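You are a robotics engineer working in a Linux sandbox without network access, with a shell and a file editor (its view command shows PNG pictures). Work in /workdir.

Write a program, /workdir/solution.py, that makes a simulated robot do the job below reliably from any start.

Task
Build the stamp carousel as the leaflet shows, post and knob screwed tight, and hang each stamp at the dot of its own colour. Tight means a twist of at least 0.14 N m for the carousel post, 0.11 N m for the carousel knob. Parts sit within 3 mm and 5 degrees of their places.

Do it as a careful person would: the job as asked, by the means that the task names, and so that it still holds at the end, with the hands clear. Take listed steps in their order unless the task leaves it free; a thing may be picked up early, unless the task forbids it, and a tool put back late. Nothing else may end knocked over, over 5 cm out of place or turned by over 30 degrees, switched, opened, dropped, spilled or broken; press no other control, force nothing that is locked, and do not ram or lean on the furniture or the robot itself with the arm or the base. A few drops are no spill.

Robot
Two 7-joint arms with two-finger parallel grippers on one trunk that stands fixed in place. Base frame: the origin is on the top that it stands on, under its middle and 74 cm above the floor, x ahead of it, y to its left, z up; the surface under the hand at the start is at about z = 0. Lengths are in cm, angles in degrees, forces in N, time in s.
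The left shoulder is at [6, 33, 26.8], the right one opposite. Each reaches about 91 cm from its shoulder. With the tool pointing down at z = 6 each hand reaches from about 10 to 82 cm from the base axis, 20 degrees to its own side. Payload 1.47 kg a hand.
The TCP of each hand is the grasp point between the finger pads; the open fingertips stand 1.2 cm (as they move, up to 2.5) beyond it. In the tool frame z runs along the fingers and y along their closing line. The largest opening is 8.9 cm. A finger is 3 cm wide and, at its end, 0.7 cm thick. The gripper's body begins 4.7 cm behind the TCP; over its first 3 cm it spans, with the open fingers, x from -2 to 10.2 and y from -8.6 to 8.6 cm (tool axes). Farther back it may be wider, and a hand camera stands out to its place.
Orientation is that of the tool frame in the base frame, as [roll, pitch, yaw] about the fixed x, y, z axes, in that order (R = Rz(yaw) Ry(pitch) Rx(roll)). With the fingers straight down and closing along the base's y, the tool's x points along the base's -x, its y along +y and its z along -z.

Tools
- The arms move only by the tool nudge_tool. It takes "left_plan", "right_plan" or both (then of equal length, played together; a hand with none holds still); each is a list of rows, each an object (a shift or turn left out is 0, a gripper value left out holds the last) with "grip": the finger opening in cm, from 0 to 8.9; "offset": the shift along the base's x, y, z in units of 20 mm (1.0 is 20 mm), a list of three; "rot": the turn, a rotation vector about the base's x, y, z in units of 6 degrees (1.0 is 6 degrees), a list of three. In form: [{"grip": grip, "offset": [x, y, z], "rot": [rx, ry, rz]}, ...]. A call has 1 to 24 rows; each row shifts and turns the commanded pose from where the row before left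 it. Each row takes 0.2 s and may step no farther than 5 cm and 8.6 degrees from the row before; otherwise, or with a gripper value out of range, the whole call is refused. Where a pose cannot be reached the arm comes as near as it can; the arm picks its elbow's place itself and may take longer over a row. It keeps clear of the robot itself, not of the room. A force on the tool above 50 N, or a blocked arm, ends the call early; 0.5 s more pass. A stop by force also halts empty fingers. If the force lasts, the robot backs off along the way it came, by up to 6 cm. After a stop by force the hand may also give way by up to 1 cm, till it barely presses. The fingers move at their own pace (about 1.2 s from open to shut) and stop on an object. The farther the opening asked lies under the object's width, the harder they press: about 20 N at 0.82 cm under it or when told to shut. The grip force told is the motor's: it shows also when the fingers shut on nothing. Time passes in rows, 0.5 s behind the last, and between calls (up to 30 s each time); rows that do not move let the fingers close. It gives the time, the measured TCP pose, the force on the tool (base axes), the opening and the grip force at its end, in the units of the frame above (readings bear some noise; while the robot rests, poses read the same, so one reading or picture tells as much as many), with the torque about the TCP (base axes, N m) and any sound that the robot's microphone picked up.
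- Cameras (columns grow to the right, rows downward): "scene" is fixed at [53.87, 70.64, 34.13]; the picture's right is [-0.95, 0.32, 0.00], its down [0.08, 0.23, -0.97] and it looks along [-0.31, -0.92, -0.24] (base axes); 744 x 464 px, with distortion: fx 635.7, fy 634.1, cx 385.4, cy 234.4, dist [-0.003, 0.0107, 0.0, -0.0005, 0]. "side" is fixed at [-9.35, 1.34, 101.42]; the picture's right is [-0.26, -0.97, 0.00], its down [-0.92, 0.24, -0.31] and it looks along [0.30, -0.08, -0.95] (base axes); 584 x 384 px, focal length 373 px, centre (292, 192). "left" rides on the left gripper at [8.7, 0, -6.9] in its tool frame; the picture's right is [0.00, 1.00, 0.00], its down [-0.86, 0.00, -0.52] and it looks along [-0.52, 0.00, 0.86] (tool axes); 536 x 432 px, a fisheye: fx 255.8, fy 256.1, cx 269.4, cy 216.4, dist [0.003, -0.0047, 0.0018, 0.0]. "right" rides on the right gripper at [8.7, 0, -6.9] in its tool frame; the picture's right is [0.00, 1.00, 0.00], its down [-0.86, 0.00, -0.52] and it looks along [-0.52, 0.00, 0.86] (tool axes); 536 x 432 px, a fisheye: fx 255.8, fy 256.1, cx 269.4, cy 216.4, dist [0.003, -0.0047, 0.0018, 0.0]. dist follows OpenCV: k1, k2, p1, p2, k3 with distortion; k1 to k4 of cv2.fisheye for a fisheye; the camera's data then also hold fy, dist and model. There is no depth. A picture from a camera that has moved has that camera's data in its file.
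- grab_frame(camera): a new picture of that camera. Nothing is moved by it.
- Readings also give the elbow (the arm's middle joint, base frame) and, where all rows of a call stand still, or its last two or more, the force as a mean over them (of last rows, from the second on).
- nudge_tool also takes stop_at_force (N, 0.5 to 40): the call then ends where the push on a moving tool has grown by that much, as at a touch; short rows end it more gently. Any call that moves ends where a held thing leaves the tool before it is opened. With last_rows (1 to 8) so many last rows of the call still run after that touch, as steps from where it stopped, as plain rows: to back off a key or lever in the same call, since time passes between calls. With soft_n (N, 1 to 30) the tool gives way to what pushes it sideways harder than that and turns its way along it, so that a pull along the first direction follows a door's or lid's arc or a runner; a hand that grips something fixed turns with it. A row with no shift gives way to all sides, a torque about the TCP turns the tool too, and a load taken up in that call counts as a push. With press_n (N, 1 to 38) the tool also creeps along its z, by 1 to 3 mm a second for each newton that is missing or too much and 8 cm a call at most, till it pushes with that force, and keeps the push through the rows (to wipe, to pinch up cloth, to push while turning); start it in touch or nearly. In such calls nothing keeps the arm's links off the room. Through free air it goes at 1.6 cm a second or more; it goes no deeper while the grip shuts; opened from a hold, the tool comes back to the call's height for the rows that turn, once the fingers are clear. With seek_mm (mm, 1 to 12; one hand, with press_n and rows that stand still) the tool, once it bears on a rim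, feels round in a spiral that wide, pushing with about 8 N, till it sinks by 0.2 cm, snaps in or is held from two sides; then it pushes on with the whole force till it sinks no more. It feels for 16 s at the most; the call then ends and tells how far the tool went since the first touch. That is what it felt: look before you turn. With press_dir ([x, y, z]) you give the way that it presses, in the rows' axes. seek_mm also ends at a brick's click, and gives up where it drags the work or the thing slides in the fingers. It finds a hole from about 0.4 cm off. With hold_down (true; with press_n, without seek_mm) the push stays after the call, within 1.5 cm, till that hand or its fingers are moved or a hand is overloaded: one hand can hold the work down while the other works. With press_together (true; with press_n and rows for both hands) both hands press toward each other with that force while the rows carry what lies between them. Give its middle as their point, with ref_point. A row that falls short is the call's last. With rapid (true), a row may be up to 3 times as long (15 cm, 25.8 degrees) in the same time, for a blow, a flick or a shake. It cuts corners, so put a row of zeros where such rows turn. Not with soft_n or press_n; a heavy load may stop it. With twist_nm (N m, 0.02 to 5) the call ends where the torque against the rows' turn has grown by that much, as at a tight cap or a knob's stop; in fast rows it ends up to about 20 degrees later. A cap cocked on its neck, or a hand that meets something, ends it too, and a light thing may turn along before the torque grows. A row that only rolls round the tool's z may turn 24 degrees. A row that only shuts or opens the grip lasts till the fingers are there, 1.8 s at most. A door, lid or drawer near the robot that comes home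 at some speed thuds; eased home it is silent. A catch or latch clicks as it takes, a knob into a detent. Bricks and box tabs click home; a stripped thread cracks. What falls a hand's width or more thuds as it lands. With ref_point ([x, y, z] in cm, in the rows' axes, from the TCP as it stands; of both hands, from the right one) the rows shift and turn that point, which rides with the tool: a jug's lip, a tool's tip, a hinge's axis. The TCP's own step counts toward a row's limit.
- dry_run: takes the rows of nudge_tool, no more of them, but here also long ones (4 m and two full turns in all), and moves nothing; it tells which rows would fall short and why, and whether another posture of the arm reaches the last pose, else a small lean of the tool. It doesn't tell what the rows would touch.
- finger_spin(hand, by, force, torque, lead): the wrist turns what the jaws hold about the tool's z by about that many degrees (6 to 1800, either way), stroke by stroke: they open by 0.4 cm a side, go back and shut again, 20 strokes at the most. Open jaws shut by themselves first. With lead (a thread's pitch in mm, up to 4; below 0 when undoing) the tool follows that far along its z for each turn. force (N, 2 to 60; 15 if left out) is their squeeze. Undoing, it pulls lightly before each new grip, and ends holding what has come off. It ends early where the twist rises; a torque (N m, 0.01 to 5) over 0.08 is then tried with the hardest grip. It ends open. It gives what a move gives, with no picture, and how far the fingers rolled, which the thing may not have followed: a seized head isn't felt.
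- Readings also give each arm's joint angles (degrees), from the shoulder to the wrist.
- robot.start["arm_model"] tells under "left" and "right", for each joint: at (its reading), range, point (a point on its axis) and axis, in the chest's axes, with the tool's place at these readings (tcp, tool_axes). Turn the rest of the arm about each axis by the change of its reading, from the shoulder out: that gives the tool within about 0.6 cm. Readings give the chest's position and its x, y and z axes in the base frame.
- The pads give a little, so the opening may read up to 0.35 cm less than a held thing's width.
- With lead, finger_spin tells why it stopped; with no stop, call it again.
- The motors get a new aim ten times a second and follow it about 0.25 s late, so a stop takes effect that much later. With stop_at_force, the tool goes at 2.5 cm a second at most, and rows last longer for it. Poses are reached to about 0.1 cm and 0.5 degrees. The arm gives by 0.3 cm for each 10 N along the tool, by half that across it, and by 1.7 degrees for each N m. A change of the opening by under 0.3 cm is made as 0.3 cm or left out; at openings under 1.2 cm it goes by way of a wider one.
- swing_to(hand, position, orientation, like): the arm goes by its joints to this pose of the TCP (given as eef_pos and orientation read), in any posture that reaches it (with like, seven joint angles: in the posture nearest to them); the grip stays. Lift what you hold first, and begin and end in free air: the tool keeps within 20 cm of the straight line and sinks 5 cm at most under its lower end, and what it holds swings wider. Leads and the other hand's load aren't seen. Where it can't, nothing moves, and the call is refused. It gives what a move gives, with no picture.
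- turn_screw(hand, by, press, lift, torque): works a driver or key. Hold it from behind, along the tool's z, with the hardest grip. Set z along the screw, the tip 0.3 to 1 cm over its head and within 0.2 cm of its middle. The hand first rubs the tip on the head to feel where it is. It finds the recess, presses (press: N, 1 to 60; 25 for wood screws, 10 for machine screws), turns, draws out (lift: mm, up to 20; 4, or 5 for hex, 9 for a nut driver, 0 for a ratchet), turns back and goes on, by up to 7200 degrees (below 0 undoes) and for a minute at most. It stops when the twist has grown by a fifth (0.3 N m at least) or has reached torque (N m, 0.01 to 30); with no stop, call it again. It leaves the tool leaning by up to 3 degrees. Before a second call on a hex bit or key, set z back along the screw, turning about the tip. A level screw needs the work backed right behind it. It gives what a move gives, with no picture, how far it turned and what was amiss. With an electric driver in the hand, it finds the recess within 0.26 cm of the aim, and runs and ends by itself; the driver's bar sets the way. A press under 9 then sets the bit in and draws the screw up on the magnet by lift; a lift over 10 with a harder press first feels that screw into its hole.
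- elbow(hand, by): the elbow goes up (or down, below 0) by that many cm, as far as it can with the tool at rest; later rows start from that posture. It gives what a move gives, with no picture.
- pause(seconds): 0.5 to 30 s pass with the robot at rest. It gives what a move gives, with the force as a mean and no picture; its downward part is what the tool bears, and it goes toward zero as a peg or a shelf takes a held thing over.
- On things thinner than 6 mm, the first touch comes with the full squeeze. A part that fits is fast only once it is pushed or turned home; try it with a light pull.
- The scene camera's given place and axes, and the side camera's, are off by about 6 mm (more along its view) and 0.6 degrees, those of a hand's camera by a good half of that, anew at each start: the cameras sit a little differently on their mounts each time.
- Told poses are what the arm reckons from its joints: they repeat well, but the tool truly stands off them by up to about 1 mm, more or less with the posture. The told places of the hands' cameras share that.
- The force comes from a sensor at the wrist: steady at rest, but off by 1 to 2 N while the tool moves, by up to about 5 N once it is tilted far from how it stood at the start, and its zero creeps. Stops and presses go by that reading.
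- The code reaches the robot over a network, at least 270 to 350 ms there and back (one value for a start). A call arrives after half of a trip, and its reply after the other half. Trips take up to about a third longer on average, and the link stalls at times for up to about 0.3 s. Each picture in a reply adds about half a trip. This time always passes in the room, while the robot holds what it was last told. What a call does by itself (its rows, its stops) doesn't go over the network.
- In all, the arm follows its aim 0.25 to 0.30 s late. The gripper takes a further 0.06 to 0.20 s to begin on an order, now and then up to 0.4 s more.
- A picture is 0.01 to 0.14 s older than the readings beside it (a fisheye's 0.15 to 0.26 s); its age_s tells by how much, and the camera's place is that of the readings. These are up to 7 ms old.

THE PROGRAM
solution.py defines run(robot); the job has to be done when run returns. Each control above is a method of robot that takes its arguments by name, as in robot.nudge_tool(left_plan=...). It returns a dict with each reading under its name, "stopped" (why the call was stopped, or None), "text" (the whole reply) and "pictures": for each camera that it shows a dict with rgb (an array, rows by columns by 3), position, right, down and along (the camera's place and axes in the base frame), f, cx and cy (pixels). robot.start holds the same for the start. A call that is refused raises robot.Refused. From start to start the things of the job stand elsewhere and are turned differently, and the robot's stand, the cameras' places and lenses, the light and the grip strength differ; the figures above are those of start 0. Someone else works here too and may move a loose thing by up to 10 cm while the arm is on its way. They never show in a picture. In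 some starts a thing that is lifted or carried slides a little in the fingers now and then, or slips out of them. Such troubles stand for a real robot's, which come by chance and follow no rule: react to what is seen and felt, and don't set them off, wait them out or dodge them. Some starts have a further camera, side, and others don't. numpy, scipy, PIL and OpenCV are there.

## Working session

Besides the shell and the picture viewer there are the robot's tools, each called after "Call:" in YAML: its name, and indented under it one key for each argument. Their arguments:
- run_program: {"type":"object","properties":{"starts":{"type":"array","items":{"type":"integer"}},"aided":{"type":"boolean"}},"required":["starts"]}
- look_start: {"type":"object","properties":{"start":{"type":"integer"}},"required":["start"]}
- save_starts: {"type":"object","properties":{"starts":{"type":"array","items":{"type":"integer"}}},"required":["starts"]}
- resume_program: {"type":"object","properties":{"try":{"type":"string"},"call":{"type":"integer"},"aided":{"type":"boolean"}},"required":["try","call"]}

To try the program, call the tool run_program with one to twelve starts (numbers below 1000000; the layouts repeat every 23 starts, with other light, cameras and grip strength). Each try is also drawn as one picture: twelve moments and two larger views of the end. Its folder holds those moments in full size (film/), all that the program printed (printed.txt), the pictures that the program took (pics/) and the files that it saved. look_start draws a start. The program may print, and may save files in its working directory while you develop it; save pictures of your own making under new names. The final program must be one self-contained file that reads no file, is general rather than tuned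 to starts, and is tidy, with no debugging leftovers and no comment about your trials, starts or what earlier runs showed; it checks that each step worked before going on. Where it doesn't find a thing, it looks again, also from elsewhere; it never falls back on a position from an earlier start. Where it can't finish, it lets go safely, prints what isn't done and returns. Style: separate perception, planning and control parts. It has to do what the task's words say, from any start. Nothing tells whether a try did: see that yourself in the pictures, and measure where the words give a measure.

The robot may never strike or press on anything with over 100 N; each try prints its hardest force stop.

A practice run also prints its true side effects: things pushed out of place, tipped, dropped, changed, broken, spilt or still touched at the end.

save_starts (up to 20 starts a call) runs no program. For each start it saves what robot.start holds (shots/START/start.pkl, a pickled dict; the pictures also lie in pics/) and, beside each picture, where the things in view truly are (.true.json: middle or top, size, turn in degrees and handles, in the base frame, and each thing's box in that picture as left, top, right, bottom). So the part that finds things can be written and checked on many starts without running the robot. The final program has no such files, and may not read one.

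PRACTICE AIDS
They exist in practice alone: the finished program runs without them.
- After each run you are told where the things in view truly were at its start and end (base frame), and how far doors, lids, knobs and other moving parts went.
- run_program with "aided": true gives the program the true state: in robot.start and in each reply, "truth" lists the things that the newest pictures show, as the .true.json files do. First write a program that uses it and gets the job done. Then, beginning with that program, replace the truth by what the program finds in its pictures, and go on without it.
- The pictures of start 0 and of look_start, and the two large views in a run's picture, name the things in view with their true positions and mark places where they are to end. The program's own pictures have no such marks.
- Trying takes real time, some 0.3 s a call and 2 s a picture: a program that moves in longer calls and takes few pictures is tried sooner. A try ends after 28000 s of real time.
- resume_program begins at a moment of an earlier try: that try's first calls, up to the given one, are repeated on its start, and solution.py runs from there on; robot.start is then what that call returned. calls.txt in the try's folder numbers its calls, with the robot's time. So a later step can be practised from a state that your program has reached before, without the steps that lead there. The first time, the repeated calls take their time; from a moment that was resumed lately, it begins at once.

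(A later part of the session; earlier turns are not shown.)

```bash
cd /workdir && cat src/00_head.py src/08_solids.py src/10_kit.py
```

```text
"""Builds the stamp carousel as its leaflet shows.

Lengths are in cm, angles in degrees and forces in N, all in the base frame
unless a name says otherwise. The file has five parts: the shapes of the kit
and the robot, perception, planning, control, and the job itself.
"""
import functools
import itertools
from dataclasses import dataclass, field, replace

import cv2
import numpy as np
from scipy import ndimage
from scipy.optimize import least_squares, linear_sum_assignment
from scipy.spatial.transform import Rotation

UP = np.array([0.0, 0.0, 1.0])


class Trouble(Exception):
    """A step did not work out; the message says what was seen or felt."""


def unit(v):
    v = np.asarray(v, float)
    return v / np.maximum(np.linalg.norm(v, axis=-1, keepdims=True), 1e-12)


def norm(v):
    return np.linalg.norm(v, axis=-1)


def turn(axis, angle):
    return Rotation.from_rotvec(unit(axis) * angle, degrees=True).as_matrix()


def rotvec(rot):
    return Rotation.from_matrix(rot).as_rotvec(degrees=True)


def heading(angle):
    a = np.radians(angle)
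    return np.stack([np.cos(a), np.sin(a), np.zeros_like(a)], -1)


def azimuth(v):
    return float(np.degrees(np.arctan2(v[1], v[0])))


def wrap(angle, period=360.0):
    return (angle + period / 2) % period - period / 2


def angle_between(a, b):
    return float(np.degrees(np.arccos(np.clip(unit(a) @ unit(b), -1, 1))))


def grid(xs, ys):
    """Points on the table, indexed by x and then by y."""
    return np.stack(np.meshgrid(xs, ys, [0.0], indexing="ij"), -1)[:, :, 0]


@dataclass(frozen=True, eq=False)
class Pose:
    """A rigid frame: its origin and its axes (the columns of rot)."""
    pos: np.ndarray
    rot: np.ndarray = field(default_factory=lambda: np.eye(3))

    @staticmethod
    def upright(x, y, z=0.0, yaw=0.0):
        return Pose(np.array([x, y, z], float), turn(UP, yaw))

    def __matmul__(self, other):
        return Pose(self.pos + self.rot @ other.pos, self.rot @ other.rot)

    def __call__(self, points):
        return np.asarray(points, float) @ self.rot.T + self.pos

    def inverse(self):
        return Pose(-self.rot.T @ self.pos, self.rot.T)

    def shifted(self, by):
        return Pose(self.pos + by, self.rot)

    def turned(self, rot, about):
        return Pose(about + rot @ (self.pos - about), rot @ self.rot)

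    def toward(self, other, share):
        step = Rotation.from_rotvec(rotvec(other.rot @ self.rot.T) * share, degrees=True)
        return Pose(self.pos + share * (other.pos - self.pos), step.as_matrix() @ self.rot)

    @property
    def axis(self):
        return self.rot[:, 2]

    @property
    def yaw(self):
        return azimuth(self.rot[:, 0])

    @property
    def tilt(self):
        return angle_between(self.axis, UP)
# =============================================================================
# Shapes
# =============================================================================

EDGE_SPACING = 0.25


class Solid:
    """A piece of a part that can be drawn in outline and can hide what lies behind it."""
    low = high = np.zeros(3)
    paint = None

    def contains(self, points):
        return np.zeros(points.shape[:-1], bool)

    def hides(self, points, eye):
        ray = eye - points + 1e-9
        a, b = (self.low - points) / ray, (self.high - points) / ray
        enter, leave = np.minimum(a, b).max(1).clip(0), np.maximum(a, b).min(1).clip(None, 1)
        hit = enter < leave
        if hit.any():
            t = enter[hit, None] + (leave - enter)[hit, None] * np.linspace(0.03, 0.97, 14)
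            hit[hit] = self.contains(points[hit, None] + t[..., None] * ray[hit, None]).any(1)
        return hit


def spaced(a, b, spacing=EDGE_SPACING):
    count = max(1, round(norm(b - a) / spacing))
    return a + (np.arange(count)[:, None] + 0.5) / count * (b - a)


def across(points, tangents, outward, eye):
    """Outward directions that are square to an edge and to the line of sight."""
    normals = unit(np.cross(tangents, eye - points))
    return normals * np.sign((normals * outward).sum(-1, keepdims=True))


class Lathe(Solid):
    """A turned piece round the z axis, given by (radius, height) corners from the bottom up."""

    def __init__(self, paint, *corners):
        self.paint = paint
        self.profile = np.array([(0, corners[0][1]), *corners, (0, corners[-1][1])], float)
        step = np.diff(self.profile, axis=0)
        self.normals = unit(step[:, ::-1] * (1, -1))
        radius = self.profile[:, 0].max()
        self.low = np.array([-radius, -radius, corners[0][1]])
        self.high = np.array([radius, radius, corners[-1][1]])

    def contains(self, points):
        r, z = self.profile.T
        return norm(points[..., :2]) < np.interp(points[..., 2], z + 1e-6 * np.arange(len(z)), r)

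    def outline(self, eye):
        away, bearing = max(norm(eye[:2]), 1e-6), azimuth(eye)
        found = []
        for a, b, (nr, nz) in zip(self.profile, self.profile[1:], self.normals):
            cosine = (nr * a[0] + nz * (a[1] - eye[2])) / (nr * away + 1e-9)
            if abs(cosine) < 1:
                for angle in np.degrees(np.arccos(cosine)) * np.array([-1, 1]):
                    out, rz = heading(bearing + angle), spaced(a, b, 1.4 * EDGE_SPACING)
                    found.append((rz[:, :1] * out + rz[:, 1:] * UP, np.tile(nr * out + nz * UP, (len(rz), 1))))
        for (r, z), below, above in zip(self.profile[1:], self.normals, self.normals[1:]):
            if below[0] * above[1] > below[1] * above[0]:
                out = heading(np.arange(0, 360, min(30, np.degrees(EDGE_SPACING / r))))
                points = r * out + z * UP
                faces = [n[0] * out + n[1] * UP for n in (below, above)]
                facing = [(face * (eye - points)).sum(1, keepdims=True) for face in faces]
                rim = (facing[0] * facing[1] < 0)[:, 0]
                normals = unit(faces[0] * abs(facing[1]) + faces[1] * abs(facing[0]))
                found.append((points[rim], normals[rim]))
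        return tuple(np.vstack(column) for column in zip(*found))


class Prism(Solid):
    """An upright piece whose plan is a polygon, with its corners given anticlockwise."""
    GRAIN = 0.05

    def __init__(self, paint, corners, bottom, top):
        self.paint = paint
        self.corners = np.column_stack([corners, np.zeros(len(corners))])
        self.low, self.high = self.corners.min(0) + bottom * UP, self.corners.max(0) + top * UP
        cells = np.round((self.corners - self.low)[:, :2] / self.GRAIN).astype(np.int32)
        self._plan = cv2.fillPoly(np.zeros(cells.max(0)[::-1] + 2, np.uint8), [cells], 1) > 0
        following = np.roll(self.corners, -1, 0)
        self._ways = unit(following - self.corners)
        edges = [spaced(a, b) for a, b in zip(self.corners, following)]
        self._points = np.vstack(edges)
        self._tangents = np.repeat(self._ways, [len(edge) for edge in edges], 0)

    def contains(self, points):
        cells = np.round((points - self.low)[..., :2] / self.GRAIN).astype(int)
        return self._plan[cells[..., 1], cells[..., 0]]

    def outline(self, eye):
        outward = np.cross(self._tangents, UP)
        front = (outward * (eye - self._points)).sum(1) > 0
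        found = [(self._points[~front] + self.high[2] * UP, self._tangents[~front], outward[~front] + UP),
                 (self._points[front] + self.low[2] * UP, self._tangents[front], outward[front] - UP)]
        if self.high[2] - self.low[2] > 2 * EDGE_SPACING:
            found.append((self._points[front] + self.high[2] * UP, self._tangents[front], outward[front] - UP))
            sides = np.cross(self._ways, UP)
            for corner, before, after in zip(self.corners, np.roll(sides, 1, 0), sides):
                if (before @ (eye - corner)) * (after @ (eye - corner)) < 0:
                    points = spaced(corner + self.low[2] * UP, corner + self.high[2] * UP)
                    found.append((points, points * 0 + UP, points * 0 + before + after))
        points, tangents, outward = (np.vstack(column) for column in zip(*found))
        return points, across(points, tangents, outward, eye)


class Circles(Solid):
    """Level circles on an upper face: dots and the mouths of holes."""

    def __init__(self, centres, radius):
        out = heading(np.arange(0, 360, min(30, np.degrees(EDGE_SPACING / radius))))
        self._points = np.vstack([np.add(centre, radius * out) for centre in centres]) + 0.02 * UP
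        self._outward = np.tile(out, (len(centres), 1))

    def outline(self, eye):
        return self._points, across(self._points, np.cross(UP, self._outward), self._outward, eye)


def rectangle(length, width):
    return np.array([(-1, -1), (1, -1), (1, 1), (-1, 1)]) * (length / 2, width / 2)
# Colours as (lightness, red over green, blue over green): logarithms, against the bare table.
# Each has a middle value and the leeway on either side of it.
PAINTS = {
    "bare": ((0.0, 0.0, 0.0), (0.45, 0.015, 0.02)), "dark": ((-1.55, -0.02, 0.02), (0.8, 0.06, 0.1)),
    "wood": ((-0.72, 0.19, -0.3), (0.45, 0.1, 0.2)), "sheet": ((-0.3, -0.04, 0.09), (0.35, 0.03, 0.05)),
    "plate": ((-0.4, -0.1, 0.14), (0.35, 0.03, 0.04)), "steel": ((-0.52, -0.02, 0.02), (0.24, 0.05, 0.07)),
    "blue": ((-0.65, -0.37, 0.78), (0.35, 0.16, 0.25)), "orange": ((-0.6, 0.6, -0.87), (0.35, 0.12, 0.38)),
    "white": ((0.1, -0.01, 0.02), (0.35, 0.03, 0.04)), "green": ((-0.88, -0.82, -0.62), (0.35, 0.3, 0.22)),
    "purple": ((-0.65, 0.48, 0.85), (0.35, 0.17, 0.25)), "red": ((-0.77, 1.05, -0.02), (0.4, 0.35, 0.14)),
    "black": ((-1.2, 0.0, -0.01), (0.5, 0.06, 0.11)), "yellow": ((-0.43, 0.13, -1.22), (0.42, 0.07, 0.55)),
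    "teal": ((-0.6, -1.08, 0.04), (0.35, 0.42, 0.08)), "brown": ((-1.05, 0.34, -0.3), (0.28, 0.08, 0.16)),
    "grey": ((-0.58, -0.035, 0.05), (0.22, 0.025, 0.045)), "pink": ((-0.23, 0.56, 0.33), (0.3, 0.13, 0.1))}
UPRIGHT = Pose(np.zeros(3))
ON_PLATE = Pose(1.2 * UP)


def lying(height, tilt=90.0, spin=0.0):
    """A resting pose with the axis tipped toward x and its lower end that high."""
    return Pose(height * UP, turn((0, 1, 0), tilt) @ turn(UP, spin))


@dataclass(frozen=True)
class Handle:
    """Where a part is gripped: how high on its axis, how wide it is there, the tool's leans, and
    the least height for the fingertips."""
    height: float
    width: float
    leans: tuple = (0,)
    floor: float = 0.3


class Shape:
    """A part of the kit. It stands on z = 0 with its axis along z.

    barrels are cylinders (end, end, radius) that enclose it, and period is the least turn about z
    after which it looks the same (0: any). It stands in one of the poses stands and may come to
    lie in one of falls; it is then gripped by its handle or by its side_handle.
    """

    def __init__(self, name, solids, barrels, handle=None, side_handle=None, stands=(UPRIGHT,), falls=(), period=0):
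        self.name, self.solids, self.period = name, solids, period
        self.handle, self.side_handle, self.stands, self.falls = handle, side_handle or handle, stands, falls
        self.barrels = np.array([np.r_[a, b, radius] for a, b, radius in barrels], float)
        self.height = max(solid.high[2] for solid in solids)

    def outline(self, eye):
        return tuple(np.vstack(column) for column in zip(*(solid.outline(eye) for solid in self.solids)))

    def filling(self):
        """Points strewn through each painted solid."""
        rng = np.random.default_rng(0)
        strewn = [(solid, rng.uniform(solid.low, solid.high, (1500, 3))) for solid in self.solids if solid.paint]
        return [(solid, points[solid.contains(points)]) for solid, points in strewn]

    def hull(self):
        """Points that span the part."""
        return scattered(np.vstack([points for _, points in self.filling]), 36)

    def radius(self):
        return norm(self.hull[:, :2]).max() + 0.1

    def probes(self):
        """Points well inside the part, with the paint that they show from every side."""
        found = []
        for solid, points in self.filling:
            margin = np.minimum(0.35, 0.3 * (solid.high - solid.low))
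            for shift in np.vstack([np.diag(margin), -np.diag(margin)]):
                points = points[((points + shift > solid.low) & (points + shift < solid.high)).all(1)]
                points = points[solid.contains(points + shift)]
            found.append((solid.paint, scattered(points, 24 if solid.paint == "sheet" else 10)))
        return found


def scattered(points, count):
    """Some of the points, as far from each other as may be."""
    chosen, apart = [], norm(points - points.mean(0))
    for _ in range(count):
        chosen.append(points[apart.argmax()])
        apart = np.minimum(apart, norm(points - chosen[-1]))
    return np.array(chosen)


def barrel(radius, bottom, top):
    return bottom * UP, top * UP, radius


class Stamp(Shape):
    """A knob stamp; its label faces along x."""
    WIDTH, BLOCK_TOP, KNOB_RADIUS = 1.9, 1.3, 1.12

    def __init__(self, colour, length, knob_bottom, top):
        self.length, self.knob_bottom = length, knob_bottom
        r, droop = self.KNOB_RADIUS, np.degrees((length / 2 - self.KNOB_RADIUS) / (top - 2.0))
        super().__init__(f"{colour} stamp", [
            Prism("wood", rectangle(self.WIDTH, length), 0.15, self.BLOCK_TOP),
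            Lathe(None, (0.4, 1.0), (0.4, knob_bottom + 0.3)),
            Lathe(colour, (r - 0.25, knob_bottom), (r, knob_bottom + 0.35), (r, top - 0.72),
                  (r - 0.22, top - 0.25), (r - 0.72, top))],
            [((0, -length / 2, 0.65), (0, length / 2, 0.65), 1.15), barrel(0.4, 0, top), barrel(r, knob_bottom, top)],
            Handle(top - 1.05, 2.25, (0, -20, 20, -40, 40), knob_bottom + 0.5),
            falls=[lying(0.95, 88.0), lying(length / 2 + 0.2, 90.0 + droop, 90.0)], period=180)


class ForkDisc(Shape):
    """A disc with a hub and a fork for each stamp; colours run anticlockwise from x."""
    THICKNESS, HUB_TOP, DOT_RADIUS = 0.22, 2.2, 0.76

    def __init__(self, name, reach, core, hub, leans, colours, stamp_size):
        self.reach, self.colours = reach, colours
        self.stamps = [Stamp(colour, *stamp_size) for colour in colours]
        self.seat = reach - 1.52
        self.bearings = np.arange(len(colours)) * 360 / len(colours)
        self.dots = heading(self.bearings) * (reach - 3.55) + self.THICKNESS * UP
        arm, slot, root = 1.26, 0.48, reach - 2.1
        half = [(np.sqrt(core ** 2 - arm ** 2), arm), (reach - 0.25, arm), (reach, arm - 0.2), (reach, slot + 0.25),
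                (reach - 0.5, slot), (root + 0.3, slot), (root + 0.05, slot / 2)]
        fork = np.array([(x, -y, 0) for x, y in half] + [(x, y, 0) for x, y in half[::-1]])
        plan = np.vstack([fork @ turn(UP, bearing).T for bearing in self.bearings])[:, :2]
        super().__init__(name, [
            Prism("sheet", plan, 0.0, self.THICKNESS), Lathe("dark", (hub, 0.0), (hub, self.HUB_TOP)),
            Circles(self.dots, self.DOT_RADIUS), Circles([self.HUB_TOP * UP], 0.52)],
            [barrel(reach, 0, 0.3), barrel(hub, 0, self.HUB_TOP)], Handle(1.4, 2 * hub, leans, 0.5), period=360)

    def probes(self):
        return super().probes + [(colour, dot[None]) for colour, dot in zip(self.colours, self.dots)]

    def place_of(self, stamp):
        """How the stamp hangs in its fork: block across the fork, label outward."""
        bearing = self.bearings[self.stamps.index(stamp)]
        return Pose(self.seat * heading(bearing) + (self.THICKNESS - stamp.knob_bottom) * UP, turn(UP, bearing))


FOOT = Shape("foot", [Lathe("dark", (5.7, 0.0), (6.0, 0.3), (6.0, 0.95), (1.5, 1.8)),
                      Lathe(None, (0.38, 1.7), (0.38, 2.8))], [barrel(6.0, 0, 1.8), barrel(0.4, 0, 2.8)])
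POST = Shape("post", [Lathe("steel", (1.2, 0.0), (1.2, 5.8)), Lathe("steel", (0.48, 5.6), (0.48, 16.35)),
                      Lathe(None, (0.3, 16.2), (0.3, 17.3))], [barrel(1.2, 0, 5.8), barrel(0.5, 0, 17.3)],
             Handle(11.65, 1.0), Handle(4.6, 2.4), stands=(UPRIGHT, ON_PLATE), falls=[lying(1.2)])
COLLAR = Handle(2.6, 2.4, (-46, -54, 66))
SPACER = Shape("spacer", [Lathe("dark", (1.03, 0.0), (1.03, 6.2)), Circles([6.2 * UP], 0.53)], [barrel(1.05, 0, 6.2)],
               Handle(4.25, 2.1, (0, -20, 20)), stands=(UPRIGHT, ON_PLATE), falls=[lying(1.03)])
KNOB = Shape("knob", [Lathe("dark", (0.85, 0.0), (0.85, 1.3)),
                      Lathe("dark", (1.3, 1.25), (1.5, 1.45), (1.5, 2.2), (1.25, 2.45))], [barrel(1.5, 0, 2.45)],
             Handle(1.65, 3.0, (0, 20)), stands=(UPRIGHT, ON_PLATE), falls=[lying(1.5)])
PEG_PLATE = Shape("peg plate", [Prism("plate", rectangle(10.4, 5.0), 0.0, 1.2)],
                  [((-5.2, y, 0.6), (5.2, y, 0.6), 0.8) for y in (-1.8, -0.6, 0.6, 1.8)], period=180)
LARGE_DISC = ForkDisc("large disc", 8.1, 4.0, 1.2, (40, 48),
                      ["blue", "orange", "white", "green", "purple", "red", "black", "yellow"], (4.0, 4.55, 6.65))
SMALL_DISC = ForkDisc("small disc", 6.1, 2.2, 1.15, (0, 20), ["teal", "brown", "grey", "pink"], (3.0, 3.95, 6.1))
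DISC_OF = {stamp: disc for disc in (LARGE_DISC, SMALL_DISC) for stamp in disc.stamps}
KIT = [FOOT, PEG_PLATE, POST, LARGE_DISC, SMALL_DISC, *DISC_OF, SPACER, KNOB]

# The stack on the foot: the height of each part's lower end, the height of the tip that it goes
# over, and how far above its seat a thread stops it until it is turned.
SEAT = {POST: 1.8, LARGE_DISC: 7.6, SPACER: 9.8, SMALL_DISC: 16.0, KNOB: 18.3}
TIP = {shape: FOOT.height if shape is POST else SEAT[POST] + POST.height for shape in SEAT}
THREAD = {POST: 0.6, KNOB: 0.6}
```

```bash
cd /workdir && cat src/24_fit.py src/28_find.py src/30_bench.py
```

```text
@dataclass(frozen=True)
class Thing:
    """A shape at a pose.

    support is the share of its outline that pictures bore out, and label is the weight of what
    has been seen of a stamp's label facing the way that the pose says.
    """
    shape: Shape
    pose: Pose
    support: float = 0.0
    label: float = 0.0

    def at(self, pose):
        return replace(self, pose=pose)

    @property
    def middle(self):
        return self.pose(self.shape.height / 2 * UP)

    @property
    def stands(self):
        return self.pose.tilt < 20


class Trace:
    """The outline of a thing as one picture should show it, and the edges that lie near it."""
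    FAINT = 0.035

    def __init__(self, thing, picture, others, reach):
        eye = picture.camera.pos
        points, normals = thing.shape.outline(thing.pose.inverse()(eye))
        points, normals = thing.pose(points), normals @ thing.pose.rot.T
        seen = picture.shows(points + 0.06 * normals, [thing]) & picture.shows(points, others)
        self.picture, self.points, normals = picture, points[seen], normals[seen]
        self.pixels = picture.project(self.points)
        along = unit(picture.project(self.points + 0.02 * unit(np.cross(normals, eye - self.points))) - self.pixels)
        self.normals = along[:, ::-1] * (1, -1)
        self.reach = int(np.ceil(reach)) + 1
        steps = np.arange(-self.reach - 1, self.reach + 2)[:, None, None]
        strip = picture.sample(self.pixels[:, None, None] + steps * self.normals[:, None, None]
                               + np.array([-1.2, 0, 1.2])[:, None] * along[:, None, None])
        line = strip.mean(2)
        self.slope = norm(line[:, 2:] - line[:, :-2]) / 2
        askew = norm(strip[:, 1:-1, 2] - strip[:, 1:-1, 0]) / 2.4
        contrast = (self.slope - 0.6 * askew).clip(0) / (line[:, 1:-1].mean(2) + 0.25)
        self.strength = contrast ** 2 / (contrast ** 2 + self.FAINT ** 2)

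    def shifts(self, moved, camera=None):
        """How far the outline would move across itself, in pixels."""
        return ((self.picture.project(moved, camera) - self.pixels) * self.normals).sum(-1)

    def edges(self, doubt):
        """For each point the offset of its likeliest edge, and how much that edge counts."""
        before, here, after = self.slope[:, :-2], self.slope[:, 1:-1], self.slope[:, 2:]
        offsets = (np.arange(1 - self.reach, self.reach)
                   + (0.5 * (before - after) / np.minimum(before - 2 * here + after, -1e-6)).clip(-0.5, 0.5))
        weight = ((here >= before) & (here >= after)) * self.strength[:, 1:-1] * np.exp(-0.5 * (offsets / doubt) ** 2)
        best = (weight * np.sqrt(here)).argmax(1)[:, None]
        return tuple(np.take_along_axis(a, best, 1)[:, 0] for a in (offsets, weight))


def displaced(frame, step):
    """The motion given by a shift and a turn (six numbers) in the frame's own axes."""
    return frame @ Pose(step[:3], Rotation.from_rotvec(step[3:], degrees=True).as_matrix()) @ frame.inverse()


def sensitivity(traces, frame):
    """Pixels of outline shift for each of the six ways of displacing a thing."""
    steps = 0.01 * np.eye(6)
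    return np.vstack([np.column_stack([trace.shifts(displaced(frame, step)(trace.points)) / 0.01 for step in steps])
                      for trace in traces])


def best_vote(traces, jacobian, span, rng):
    """The displacement within the span that lays most of the outline on edges."""
    count = {1: 100, 2: 900, 3: 2500}.get(np.count_nonzero(span), 4000)
    steps = rng.uniform(-1, 1, (count, 6)) * span
    steps[0] = 0
    reach = traces[0].reach
    strength = np.vstack([trace.strength * np.sqrt(trace.slope / ndimage.maximum_filter1d(trace.slope + 1e-6, 5, 1))
                          for trace in traces])
    strength = ndimage.gaussian_filter1d(strength, 0.3 + reach / 14, 1) - 0.5 * ndimage.uniform_filter1d(strength, 9, 1)
    some = rng.permutation(len(strength))[:500]
    offsets = np.round(steps @ jacobian[some].T).astype(int).clip(-reach, reach) + reach
    return steps[strength[some, offsets].mean(1).argmax()]


def fit(thing, pictures, span, frame=None, others=()):
    """Move a thing till its outline lies on the pictures' edges.

    span tells how far it may be off along and about the three axes of the frame,
    which is the thing's own unless another is given.
    """
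    rng, span = np.random.default_rng(0), np.array(span, float)
    frame, total = frame or thing.pose, np.zeros(6)
    reach = 2.0
    for share, doubt in ((0, 0), (1, 0), (0.3, 0), (0, 1.5), (0, 1.0), (0, 0.8), (0, 0.8)):
        traces = [Trace(thing, picture, others, max(reach * share, 3)) for picture in pictures]
        if sum(len(trace.points) for trace in traces) < 12:
            return replace(thing, support=0.0)
        jacobian = sensitivity(traces, frame)
        if doubt:
            offsets, weight = (np.concatenate(column) for column in zip(*(trace.edges(doubt) for trace in traces)))
            prior = np.diag(4 / (span + 1e-6) ** 2)
            step = np.linalg.solve(jacobian.T * weight @ jacobian + prior,
                                   jacobian.T @ (weight * offsets) - prior @ total)
        elif share:
            step = best_vote(traces, jacobian, span * share, rng)
        else:
            reach = min(40.0, np.percentile(norm(jacobian * span), 90))
            continue
        motion = displaced(frame, step)
        thing, frame, total = thing.at(motion @ thing.pose), motion @ frame, total + step
    return replace(thing, support=float(weight.mean()))
def tones(rgb):
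    """Colours in the terms of PAINTS."""
    red, green, blue = np.moveaxis(np.log(rgb + 0.03), -1, 0)
    return np.stack([(red + green + blue) / 3, red - green, blue - green], -1)


def likeness(tone, paint):
    """From one where the tone is that of the paint to zero where it is clearly another."""
    middle, leeway = np.array(PAINTS[paint], np.float32)
    excess = (np.abs(tone - middle) - leeway).clip(0) / (0.35 * leeway + (0.0, 0.012, 0.015))
    return np.exp(-(excess ** 2).sum(-1))


class Evidence:
    """What several pictures together say of the space over a patch of the table."""
    CELL = 0.4

    def __init__(self, pictures, low, high):
        self.pictures = pictures
        self.points = grid(*(np.arange(a, b, self.CELL) for a, b in zip(low, high)))
        self._levels, self._layers = {}, {}

    def level(self, index):
        """For each picture the tones at that height, and where it shows them."""
        if index not in self._levels:
            points = self.points + (index + 0.5) * self.CELL * UP
            self._levels[index] = (
                np.array([tones(picture.sample(picture.project(points))) for picture in self.pictures]),
                np.array([picture.shows(points) for picture in self.pictures]))
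        return self._levels[index]

    def layer(self, paint, index):
        """The share of the pictures that show the paint at each point of that height."""
        if (paint, index) not in self._layers:
            tone, seen = self.level(index)
            self._layers[paint, index] = ((likeness(tone, paint) * seen).sum(0) / seen.sum(0).clip(2)).astype(np.float32)
        return self._layers[paint, index]

    def _mean_over(self, paint, offsets):
        width, depth = self.points.shape[:2]
        total = np.zeros((width, depth), np.float32)
        for i, j, k in np.floor(offsets / self.CELL + (0.5, 0.5, 0)).astype(int):
            if abs(i) < width and abs(j) < depth:
                total[max(-i, 0):width - max(i, 0), max(-j, 0):depth - max(j, 0)] += self.layer(paint, max(k, 0))[
                    max(i, 0):width + min(i, 0), max(j, 0):depth + min(j, 0)]
        return total / len(offsets)

    def matches(self, shape, rest, free):
        """The likeliest poses of a shape that rests in that way, with their scores."""
        probes = [(paint, rest(points)) for paint, points in shape.probes]
        probes += [("plate" if rest is ON_PLATE else "bare", surround(shape, rest) + floor_of(rest) * UP)]
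        period = shape.period if rest.tilt < 1 or rest.tilt > 179 else 360
        reach = max(norm(points[:, :2]).max() for _, points in probes)
        best, yaws = np.full(free.shape, -np.inf), np.zeros(free.shape)
        for yaw in np.arange(0, max(period, 1), np.clip(50 / reach, 5, 20)):
            score = np.mean([np.log(0.08 + self._mean_over(paint, points @ turn(UP, yaw).T))
                             for paint, points in probes], 0)
            yaws[score > best] = yaw
            best = np.maximum(best, score)
        peaks = np.argwhere(free & (best == ndimage.maximum_filter(best, 7)))
        peaks = peaks[np.argsort(-best[tuple(peaks.T)])[:3]]
        return [(np.exp(best[i, j]), Pose.upright(*self.points[i, j, :2], yaw=yaws[i, j]) @ rest) for i, j in peaks]


def floor_of(rest):
    return rest.pos[2] if rest is ON_PLATE else 0.0


@functools.lru_cache(maxsize=None)
def surround(shape, rest):
    """Points on the table just round a resting shape."""
    hulls = [cv2.convexHull(rest(points)[:, :2].astype(np.float32)) for _, points in shape.filling]
    plan = np.vstack(hulls)[:, 0]
    around = np.random.default_rng(0).uniform(plan.min(0) - 1.5, plan.max(0) + 1.5, (600, 2))
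    apart = np.array([min(-cv2.pointPolygonTest(hull, point, True) for hull in hulls) for point in around])
    return np.pad(scattered(around[(apart > 0.5) & (apart < 1.0)], 20), ((0, 0), (0, 1)))


def best_views(thing, pictures, count=5):
    """The pictures that show the thing largest."""
    points = thing.pose(np.vstack([points for _, points in thing.shape.probes]))
    size = [picture.shows(points).mean() / norm(picture.camera.pos - thing.pose.pos) for picture in pictures]
    return [pictures[i] for i in np.argsort(size)[::-1][:count] if size[i] > 0]


def paint_match(thing, pictures, others=()):
    """How well the pictures show the thing's paints where they belong."""
    shares = []
    for paint, points in thing.shape.probes:
        points = thing.pose(points)
        found = [likeness(tones(picture.sample(picture.project(points))), paint)[picture.shows(points, others)]
                 for picture in pictures]
        shares += [np.concatenate(found).mean()] if sum(map(len, found)) else []
    return float(np.exp(np.log(0.08 + np.array(shares)).mean())) if shares else 0.0


def read_label(stamp, pictures, others=()):
    """The stamp with its front on the side that looks less like bare wood."""
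    along = np.linspace(-1, 1, 7) * (stamp.shape.length / 2 - 0.6)
    lead = stamp.label
    for side, picture in itertools.product((1, -1), pictures):
        face = stamp.pose([(side * 0.98, y, z) for y in along for z in (0.55, 0.72, 0.9)])
        ray, seen = picture.camera.pos - face.mean(0), picture.shows(face, [stamp, *others])
        pixels = picture.focal[0] * side * (ray @ stamp.pose.rot[:, 0]) / (ray @ ray)
        if pixels > 1.5 and seen.mean() > 0.5:
            _, red, blue = tones(picture.sample(picture.project(face[seen]))).mean(0)
            lead += side * np.clip(0.27 - (red - blue), -0.1, 0.1) * min(pixels - 1.5, 4.0)
    return replace(stamp, pose=stamp.pose @ Pose.upright(0, 0, yaw=0 if lead >= 0 else 180), label=abs(lead))


def fit_on_table(thing, pictures, reach, others=()):
    """Fit a resting thing, which can only slide and turn. Returns it with a score up to about one."""
    turns = thing.shape.period or not thing.stands
    span, frame = (reach, reach, 0, 0, 0, 16 if turns else 0), Pose.upright(*thing.middle[:2])
    best = fit(thing, pictures, span, frame, others)
    if isinstance(thing.shape, Stamp) and thing.stands and best.support < 0.6:
        turned = [best.at(best.pose @ Pose.upright(0, 0, yaw=yaw)) for yaw in (-60, -30, 30, 60, 90)]
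        best = max([best] + [fit(stamp, pictures, span, frame, others) for stamp in turned], key=lambda t: t.support)
    return best, best.support * paint_match(best, pictures, others)


def fit_in_hand(load, picture):
    """Fit a held thing, given in the tool's frame; the pads let it slide and swing between them."""
    thing, closing = load.at(picture.tool @ load.pose), picture.tool.rot[:, 1]
    axis = unit(thing.pose.axis - (thing.pose.axis @ closing) * closing)
    frame = Pose(picture.tool((0, 0, PAD_DEPTH)), np.column_stack([np.cross(closing, axis), closing, axis]))
    fits = [fit(thing, [picture], (0.3 * k, 0.06, 0.4 * k, 0.5, 3 * k, 12 if load.shape.period else 0), frame)
            for k in (1, 3)]
    best = fits[fits[1].support > fits[0].support + 0.04]
    return best.at(picture.tool.inverse() @ best.pose)


def find(shape, evidence, known, rests):
    """The best match for the shape where no known thing is, and its score; None and 0 if none."""
    barrels = barrels_of(known)
    matches = sorted((match for rest in rests for match in evidence.matches(
        shape, rest, barrel_distance(evidence.points + (floor_of(rest) + 0.7) * UP, barrels) > 0.1)),
        key=lambda match: -match[0])
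    found = [(None, 0.0)]
    for score, pose in matches[:4]:
        if score > 0.25 and score > 0.7 * matches[0][0]:
            thing = Thing(shape, pose)
            found.append(fit_on_table(thing, best_views(thing, evidence.pictures), 0.9, known))
    return max(found, key=lambda pair: pair[1])


class Clutter:
    """Whatever else stands on the table: the space through which no picture shows bare table."""
    LEVELS = range(1, 36, 2)

    def __init__(self, evidence, known, room):
        ground = evidence.points + 0.6 * UP
        solid = (barrel_distance(ground, barrels_of(known)) > 1.6) & (room.distance(ground) > 1.5)
        layers = []
        for index in self.LEVELS:
            tone, seen = evidence.level(index)
            bare = ((likeness(tone, "bare") > 0.5) & seen).sum(0)
            solid = ndimage.binary_opening(solid & (seen.sum(0) > 1) & (bare <= 0.15 * seen.sum(0)), np.ones((2, 2)))
            layers.append(ndimage.maximum_filter(solid, 2)[::2, ::2])
        self.cell, self.corner = 2 * evidence.CELL, ground[0, 0]
        free = ~np.stack(layers, -1)
        self.field = ndimage.distance_transform_edt(free) * self.cell - 0.6 if not free.all() else free * 100.0

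    def distance(self, points):
        cells = (points - self.corner) / self.cell
        inside = cells.clip(0, np.array(self.field.shape) - 1)
        return np.hypot(ndimage.map_coordinates(self.field, np.moveaxis(inside, -1, 0), order=1).clip(0),
                        norm(cells - inside) * self.cell)


def barrels_of(things):
    """The enclosing cylinders of things, in the base frame."""
    return np.vstack([np.zeros((0, 7))] + [
        np.column_stack([thing.pose(b[:, :3]), thing.pose(b[:, 3:6]), b[:, 6]])
        for thing in things for b in [thing.shape.barrels]])


def barrel_distance(points, barrels):
    """Distance from each point to the nearest of the cylinders."""
    if not len(barrels):
        return np.full(points.shape[:-1], np.inf)
    middle, along = (barrels[:, :3] + barrels[:, 3:6]) / 2, barrels[:, 3:6] - barrels[:, :3]
    height = points @ unit(along).T - (middle * unit(along)).sum(1)
    squared = (points ** 2).sum(-1)[..., None] - 2 * points @ middle.T + (middle ** 2).sum(1) - height ** 2
    out, over = np.sqrt(squared.clip(0)) - barrels[:, 6], np.abs(height) - norm(along) / 2
    return (np.hypot(out.clip(0), over.clip(0)) + np.maximum(out, over).clip(None, 0)).min(-1)
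class Bench:
    """What is known of the table: the room, the parts of the kit, and whatever else stands there."""
    SEEN = 0.33

    def __init__(self, room):
        self.room, self.clutter, self.calibrated = room, None, False
        self.things, self.mounted = {}, set()

    def others(self, *shapes):
        return [thing for shape, thing in self.things.items() if shape not in shapes]

    def loose(self):
        return [shape for shape in self.things if shape.handle and shape not in self.mounted]

    def forget(self, shape):
        self.things.pop(shape, None)
        self.mounted.discard(shape)

    def seat(self, shape):
        """Where a part belongs on the carousel as that now stands."""
        if shape in DISC_OF:
            return self.things[DISC_OF[shape]].pose @ DISC_OF[shape].place_of(shape)
        yaw = self.things[LARGE_DISC].pose.yaw if shape is SMALL_DISC else 0.0
        return Pose.upright(*self.things[FOOT].pose.pos[:2], SEAT[shape], yaw)

    def put(self, thing, mounted=False):
        """Note where a thing is; what rides on it goes along."""
        shape = thing.shape
        if shape is FOOT and self.mounted:
            shift = thing.pose.pos - self.things[POST].pose.pos * (1, 1, 0)
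            self.things.update({s: self.things[s].at(self.things[s].pose.shifted(shift)) for s in self.mounted})
        elif shape in self.mounted:
            motion = thing.pose @ self.things[shape].pose.inverse()
            self.things.update({s: self.things[s].at(motion @ self.things[s].pose)
                                for s in self.mounted if DISC_OF.get(s) is shape})
        self.things[shape] = thing
        self.mounted |= {shape} if mounted else set()

    def note_wall(self, pictures):
        wall = find_wall(pictures)
        self.room = replace(self.room, walls=(wall,)) if wall else self.room

    def refit(self, shape, pictures):
        """Look for a resting thing where it was last seen, and tell whether it is there."""
        others, views = self.others(shape), best_views(self.things[shape], pictures)
        thing, score = fit_on_table(self.things[shape], views, 0.7, others) if views else (None, 0.0)
        if score > self.SEEN:
            self.put(read_label(thing, pictures, others) if shape in DISC_OF else thing)
        return score > self.SEEN

    def gone(self, picture):
        """The loose parts that the picture should show well but doesn't."""
        return [shape for shape in self.loose() for thing, others in [(self.things[shape], self.others(shape))]
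                if norm(thing.middle - picture.camera.pos) < 32
                and picture.shows(thing.pose(shape.hull), others).mean() > 0.85
                and paint_match(thing, [picture], others) < 0.35]

    def refit_disc(self, disc, pictures):
        """Follow a mounted disc, which spins and rocks on the post, and tell whether it is seen."""
        for _ in range(2):
            known, others = self.things[disc], self.others(disc)
            level = Pose.upright(*self.seat(disc).pos, known.pose.yaw)
            thing = fit(known.at(level), pictures, (0.15, 0.15, 0.12, 2.5, 2.5, 10), others=others)
            if thing.support * paint_match(thing, pictures, others) > self.SEEN:
                self.put(thing)
                return True
            spun = [known.at(level @ Pose.upright(0, 0, yaw=yaw)) for yaw in range(0, 360, 5)]
            self.put(max(spun, key=lambda thing: paint_match(thing, pictures)))
        return False

    def refit_mounted(self, shape, pictures):
        """Measure a mounted part that isn't a disc, and tell whether it is seen near its seat."""
        span = (0.6, 0.5, 0.3, 3, 3, 14) if shape in DISC_OF else (0.2, 0.2, 0.8, 0, 0, 0)
        thing, others = self.things[shape].at(self.seat(shape)), self.others(shape)
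        thing = fit(thing, pictures, span, thing.pose @ Pose(shape.handle.height * UP), others)
        seen = thing.support * paint_match(thing, pictures, others) > self.SEEN * 0.7
        if seen:
            self.put(thing)
        return seen

    def error(self, shape):
        """How far a mounted part is from its place, as a distance and an angle."""
        seat, thing = self.seat(shape), self.things[shape]
        askew = norm(rotvec(thing.pose.rot @ seat.rot.T)) if shape.period else thing.pose.tilt
        return norm(thing.middle - thing.at(seat).middle), askew

    def take_stock(self, pictures, held=None):
        """Check every resting thing against the pictures of a survey, and seek those that are not there."""
        mount, wall = pictures[0].mount, self.room.walls[0].point[1]
        corners = (-8, wall - 4), (60, wall + 92)
        if not self.calibrated:
            foot, _ = find(FOOT, Evidence(pictures, *corners), [], FOOT.stands)
            if not foot:
                return
            calibrate(mount, [foot], pictures, (4, 3, 2, 1.5, 1))
            self.note_wall(pictures)
            self.room = replace(self.room, leaflet=find_leaflet(pictures, self.room.walls[0]) or self.room.leaflet)
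        evidence = Evidence(pictures, *corners)
        missing = [shape for shape in KIT if shape is not held and shape not in self.mounted
                   and not (shape in self.things and self.refit(shape, pictures))]
        for shape in missing:
            self.forget(shape)
        for shape in missing:
            self._seek(shape, evidence)
        if not self.calibrated:
            for thing in calibrate(mount, [thing for thing in self.others() if thing.stands], pictures, (1.5, 1, 0.8)):
                self.put(thing)
            self.calibrated = True
        self.clutter = Clutter(evidence, self.others(), self.room)

    def _seek(self, shape, evidence):
        known = [thing for thing in self.others(shape) if shape is not FOOT or thing.shape not in self.mounted]
        thing, score = find(shape, evidence, known, shape.stands)
        if score < 0.55 and shape.falls:
            thing, score = max((thing, score), find(shape, evidence, known, shape.falls), key=lambda pair: pair[1])
        if score > self.SEEN:
            self.put(read_label(thing, evidence.pictures, known) if shape in DISC_OF else thing)
```

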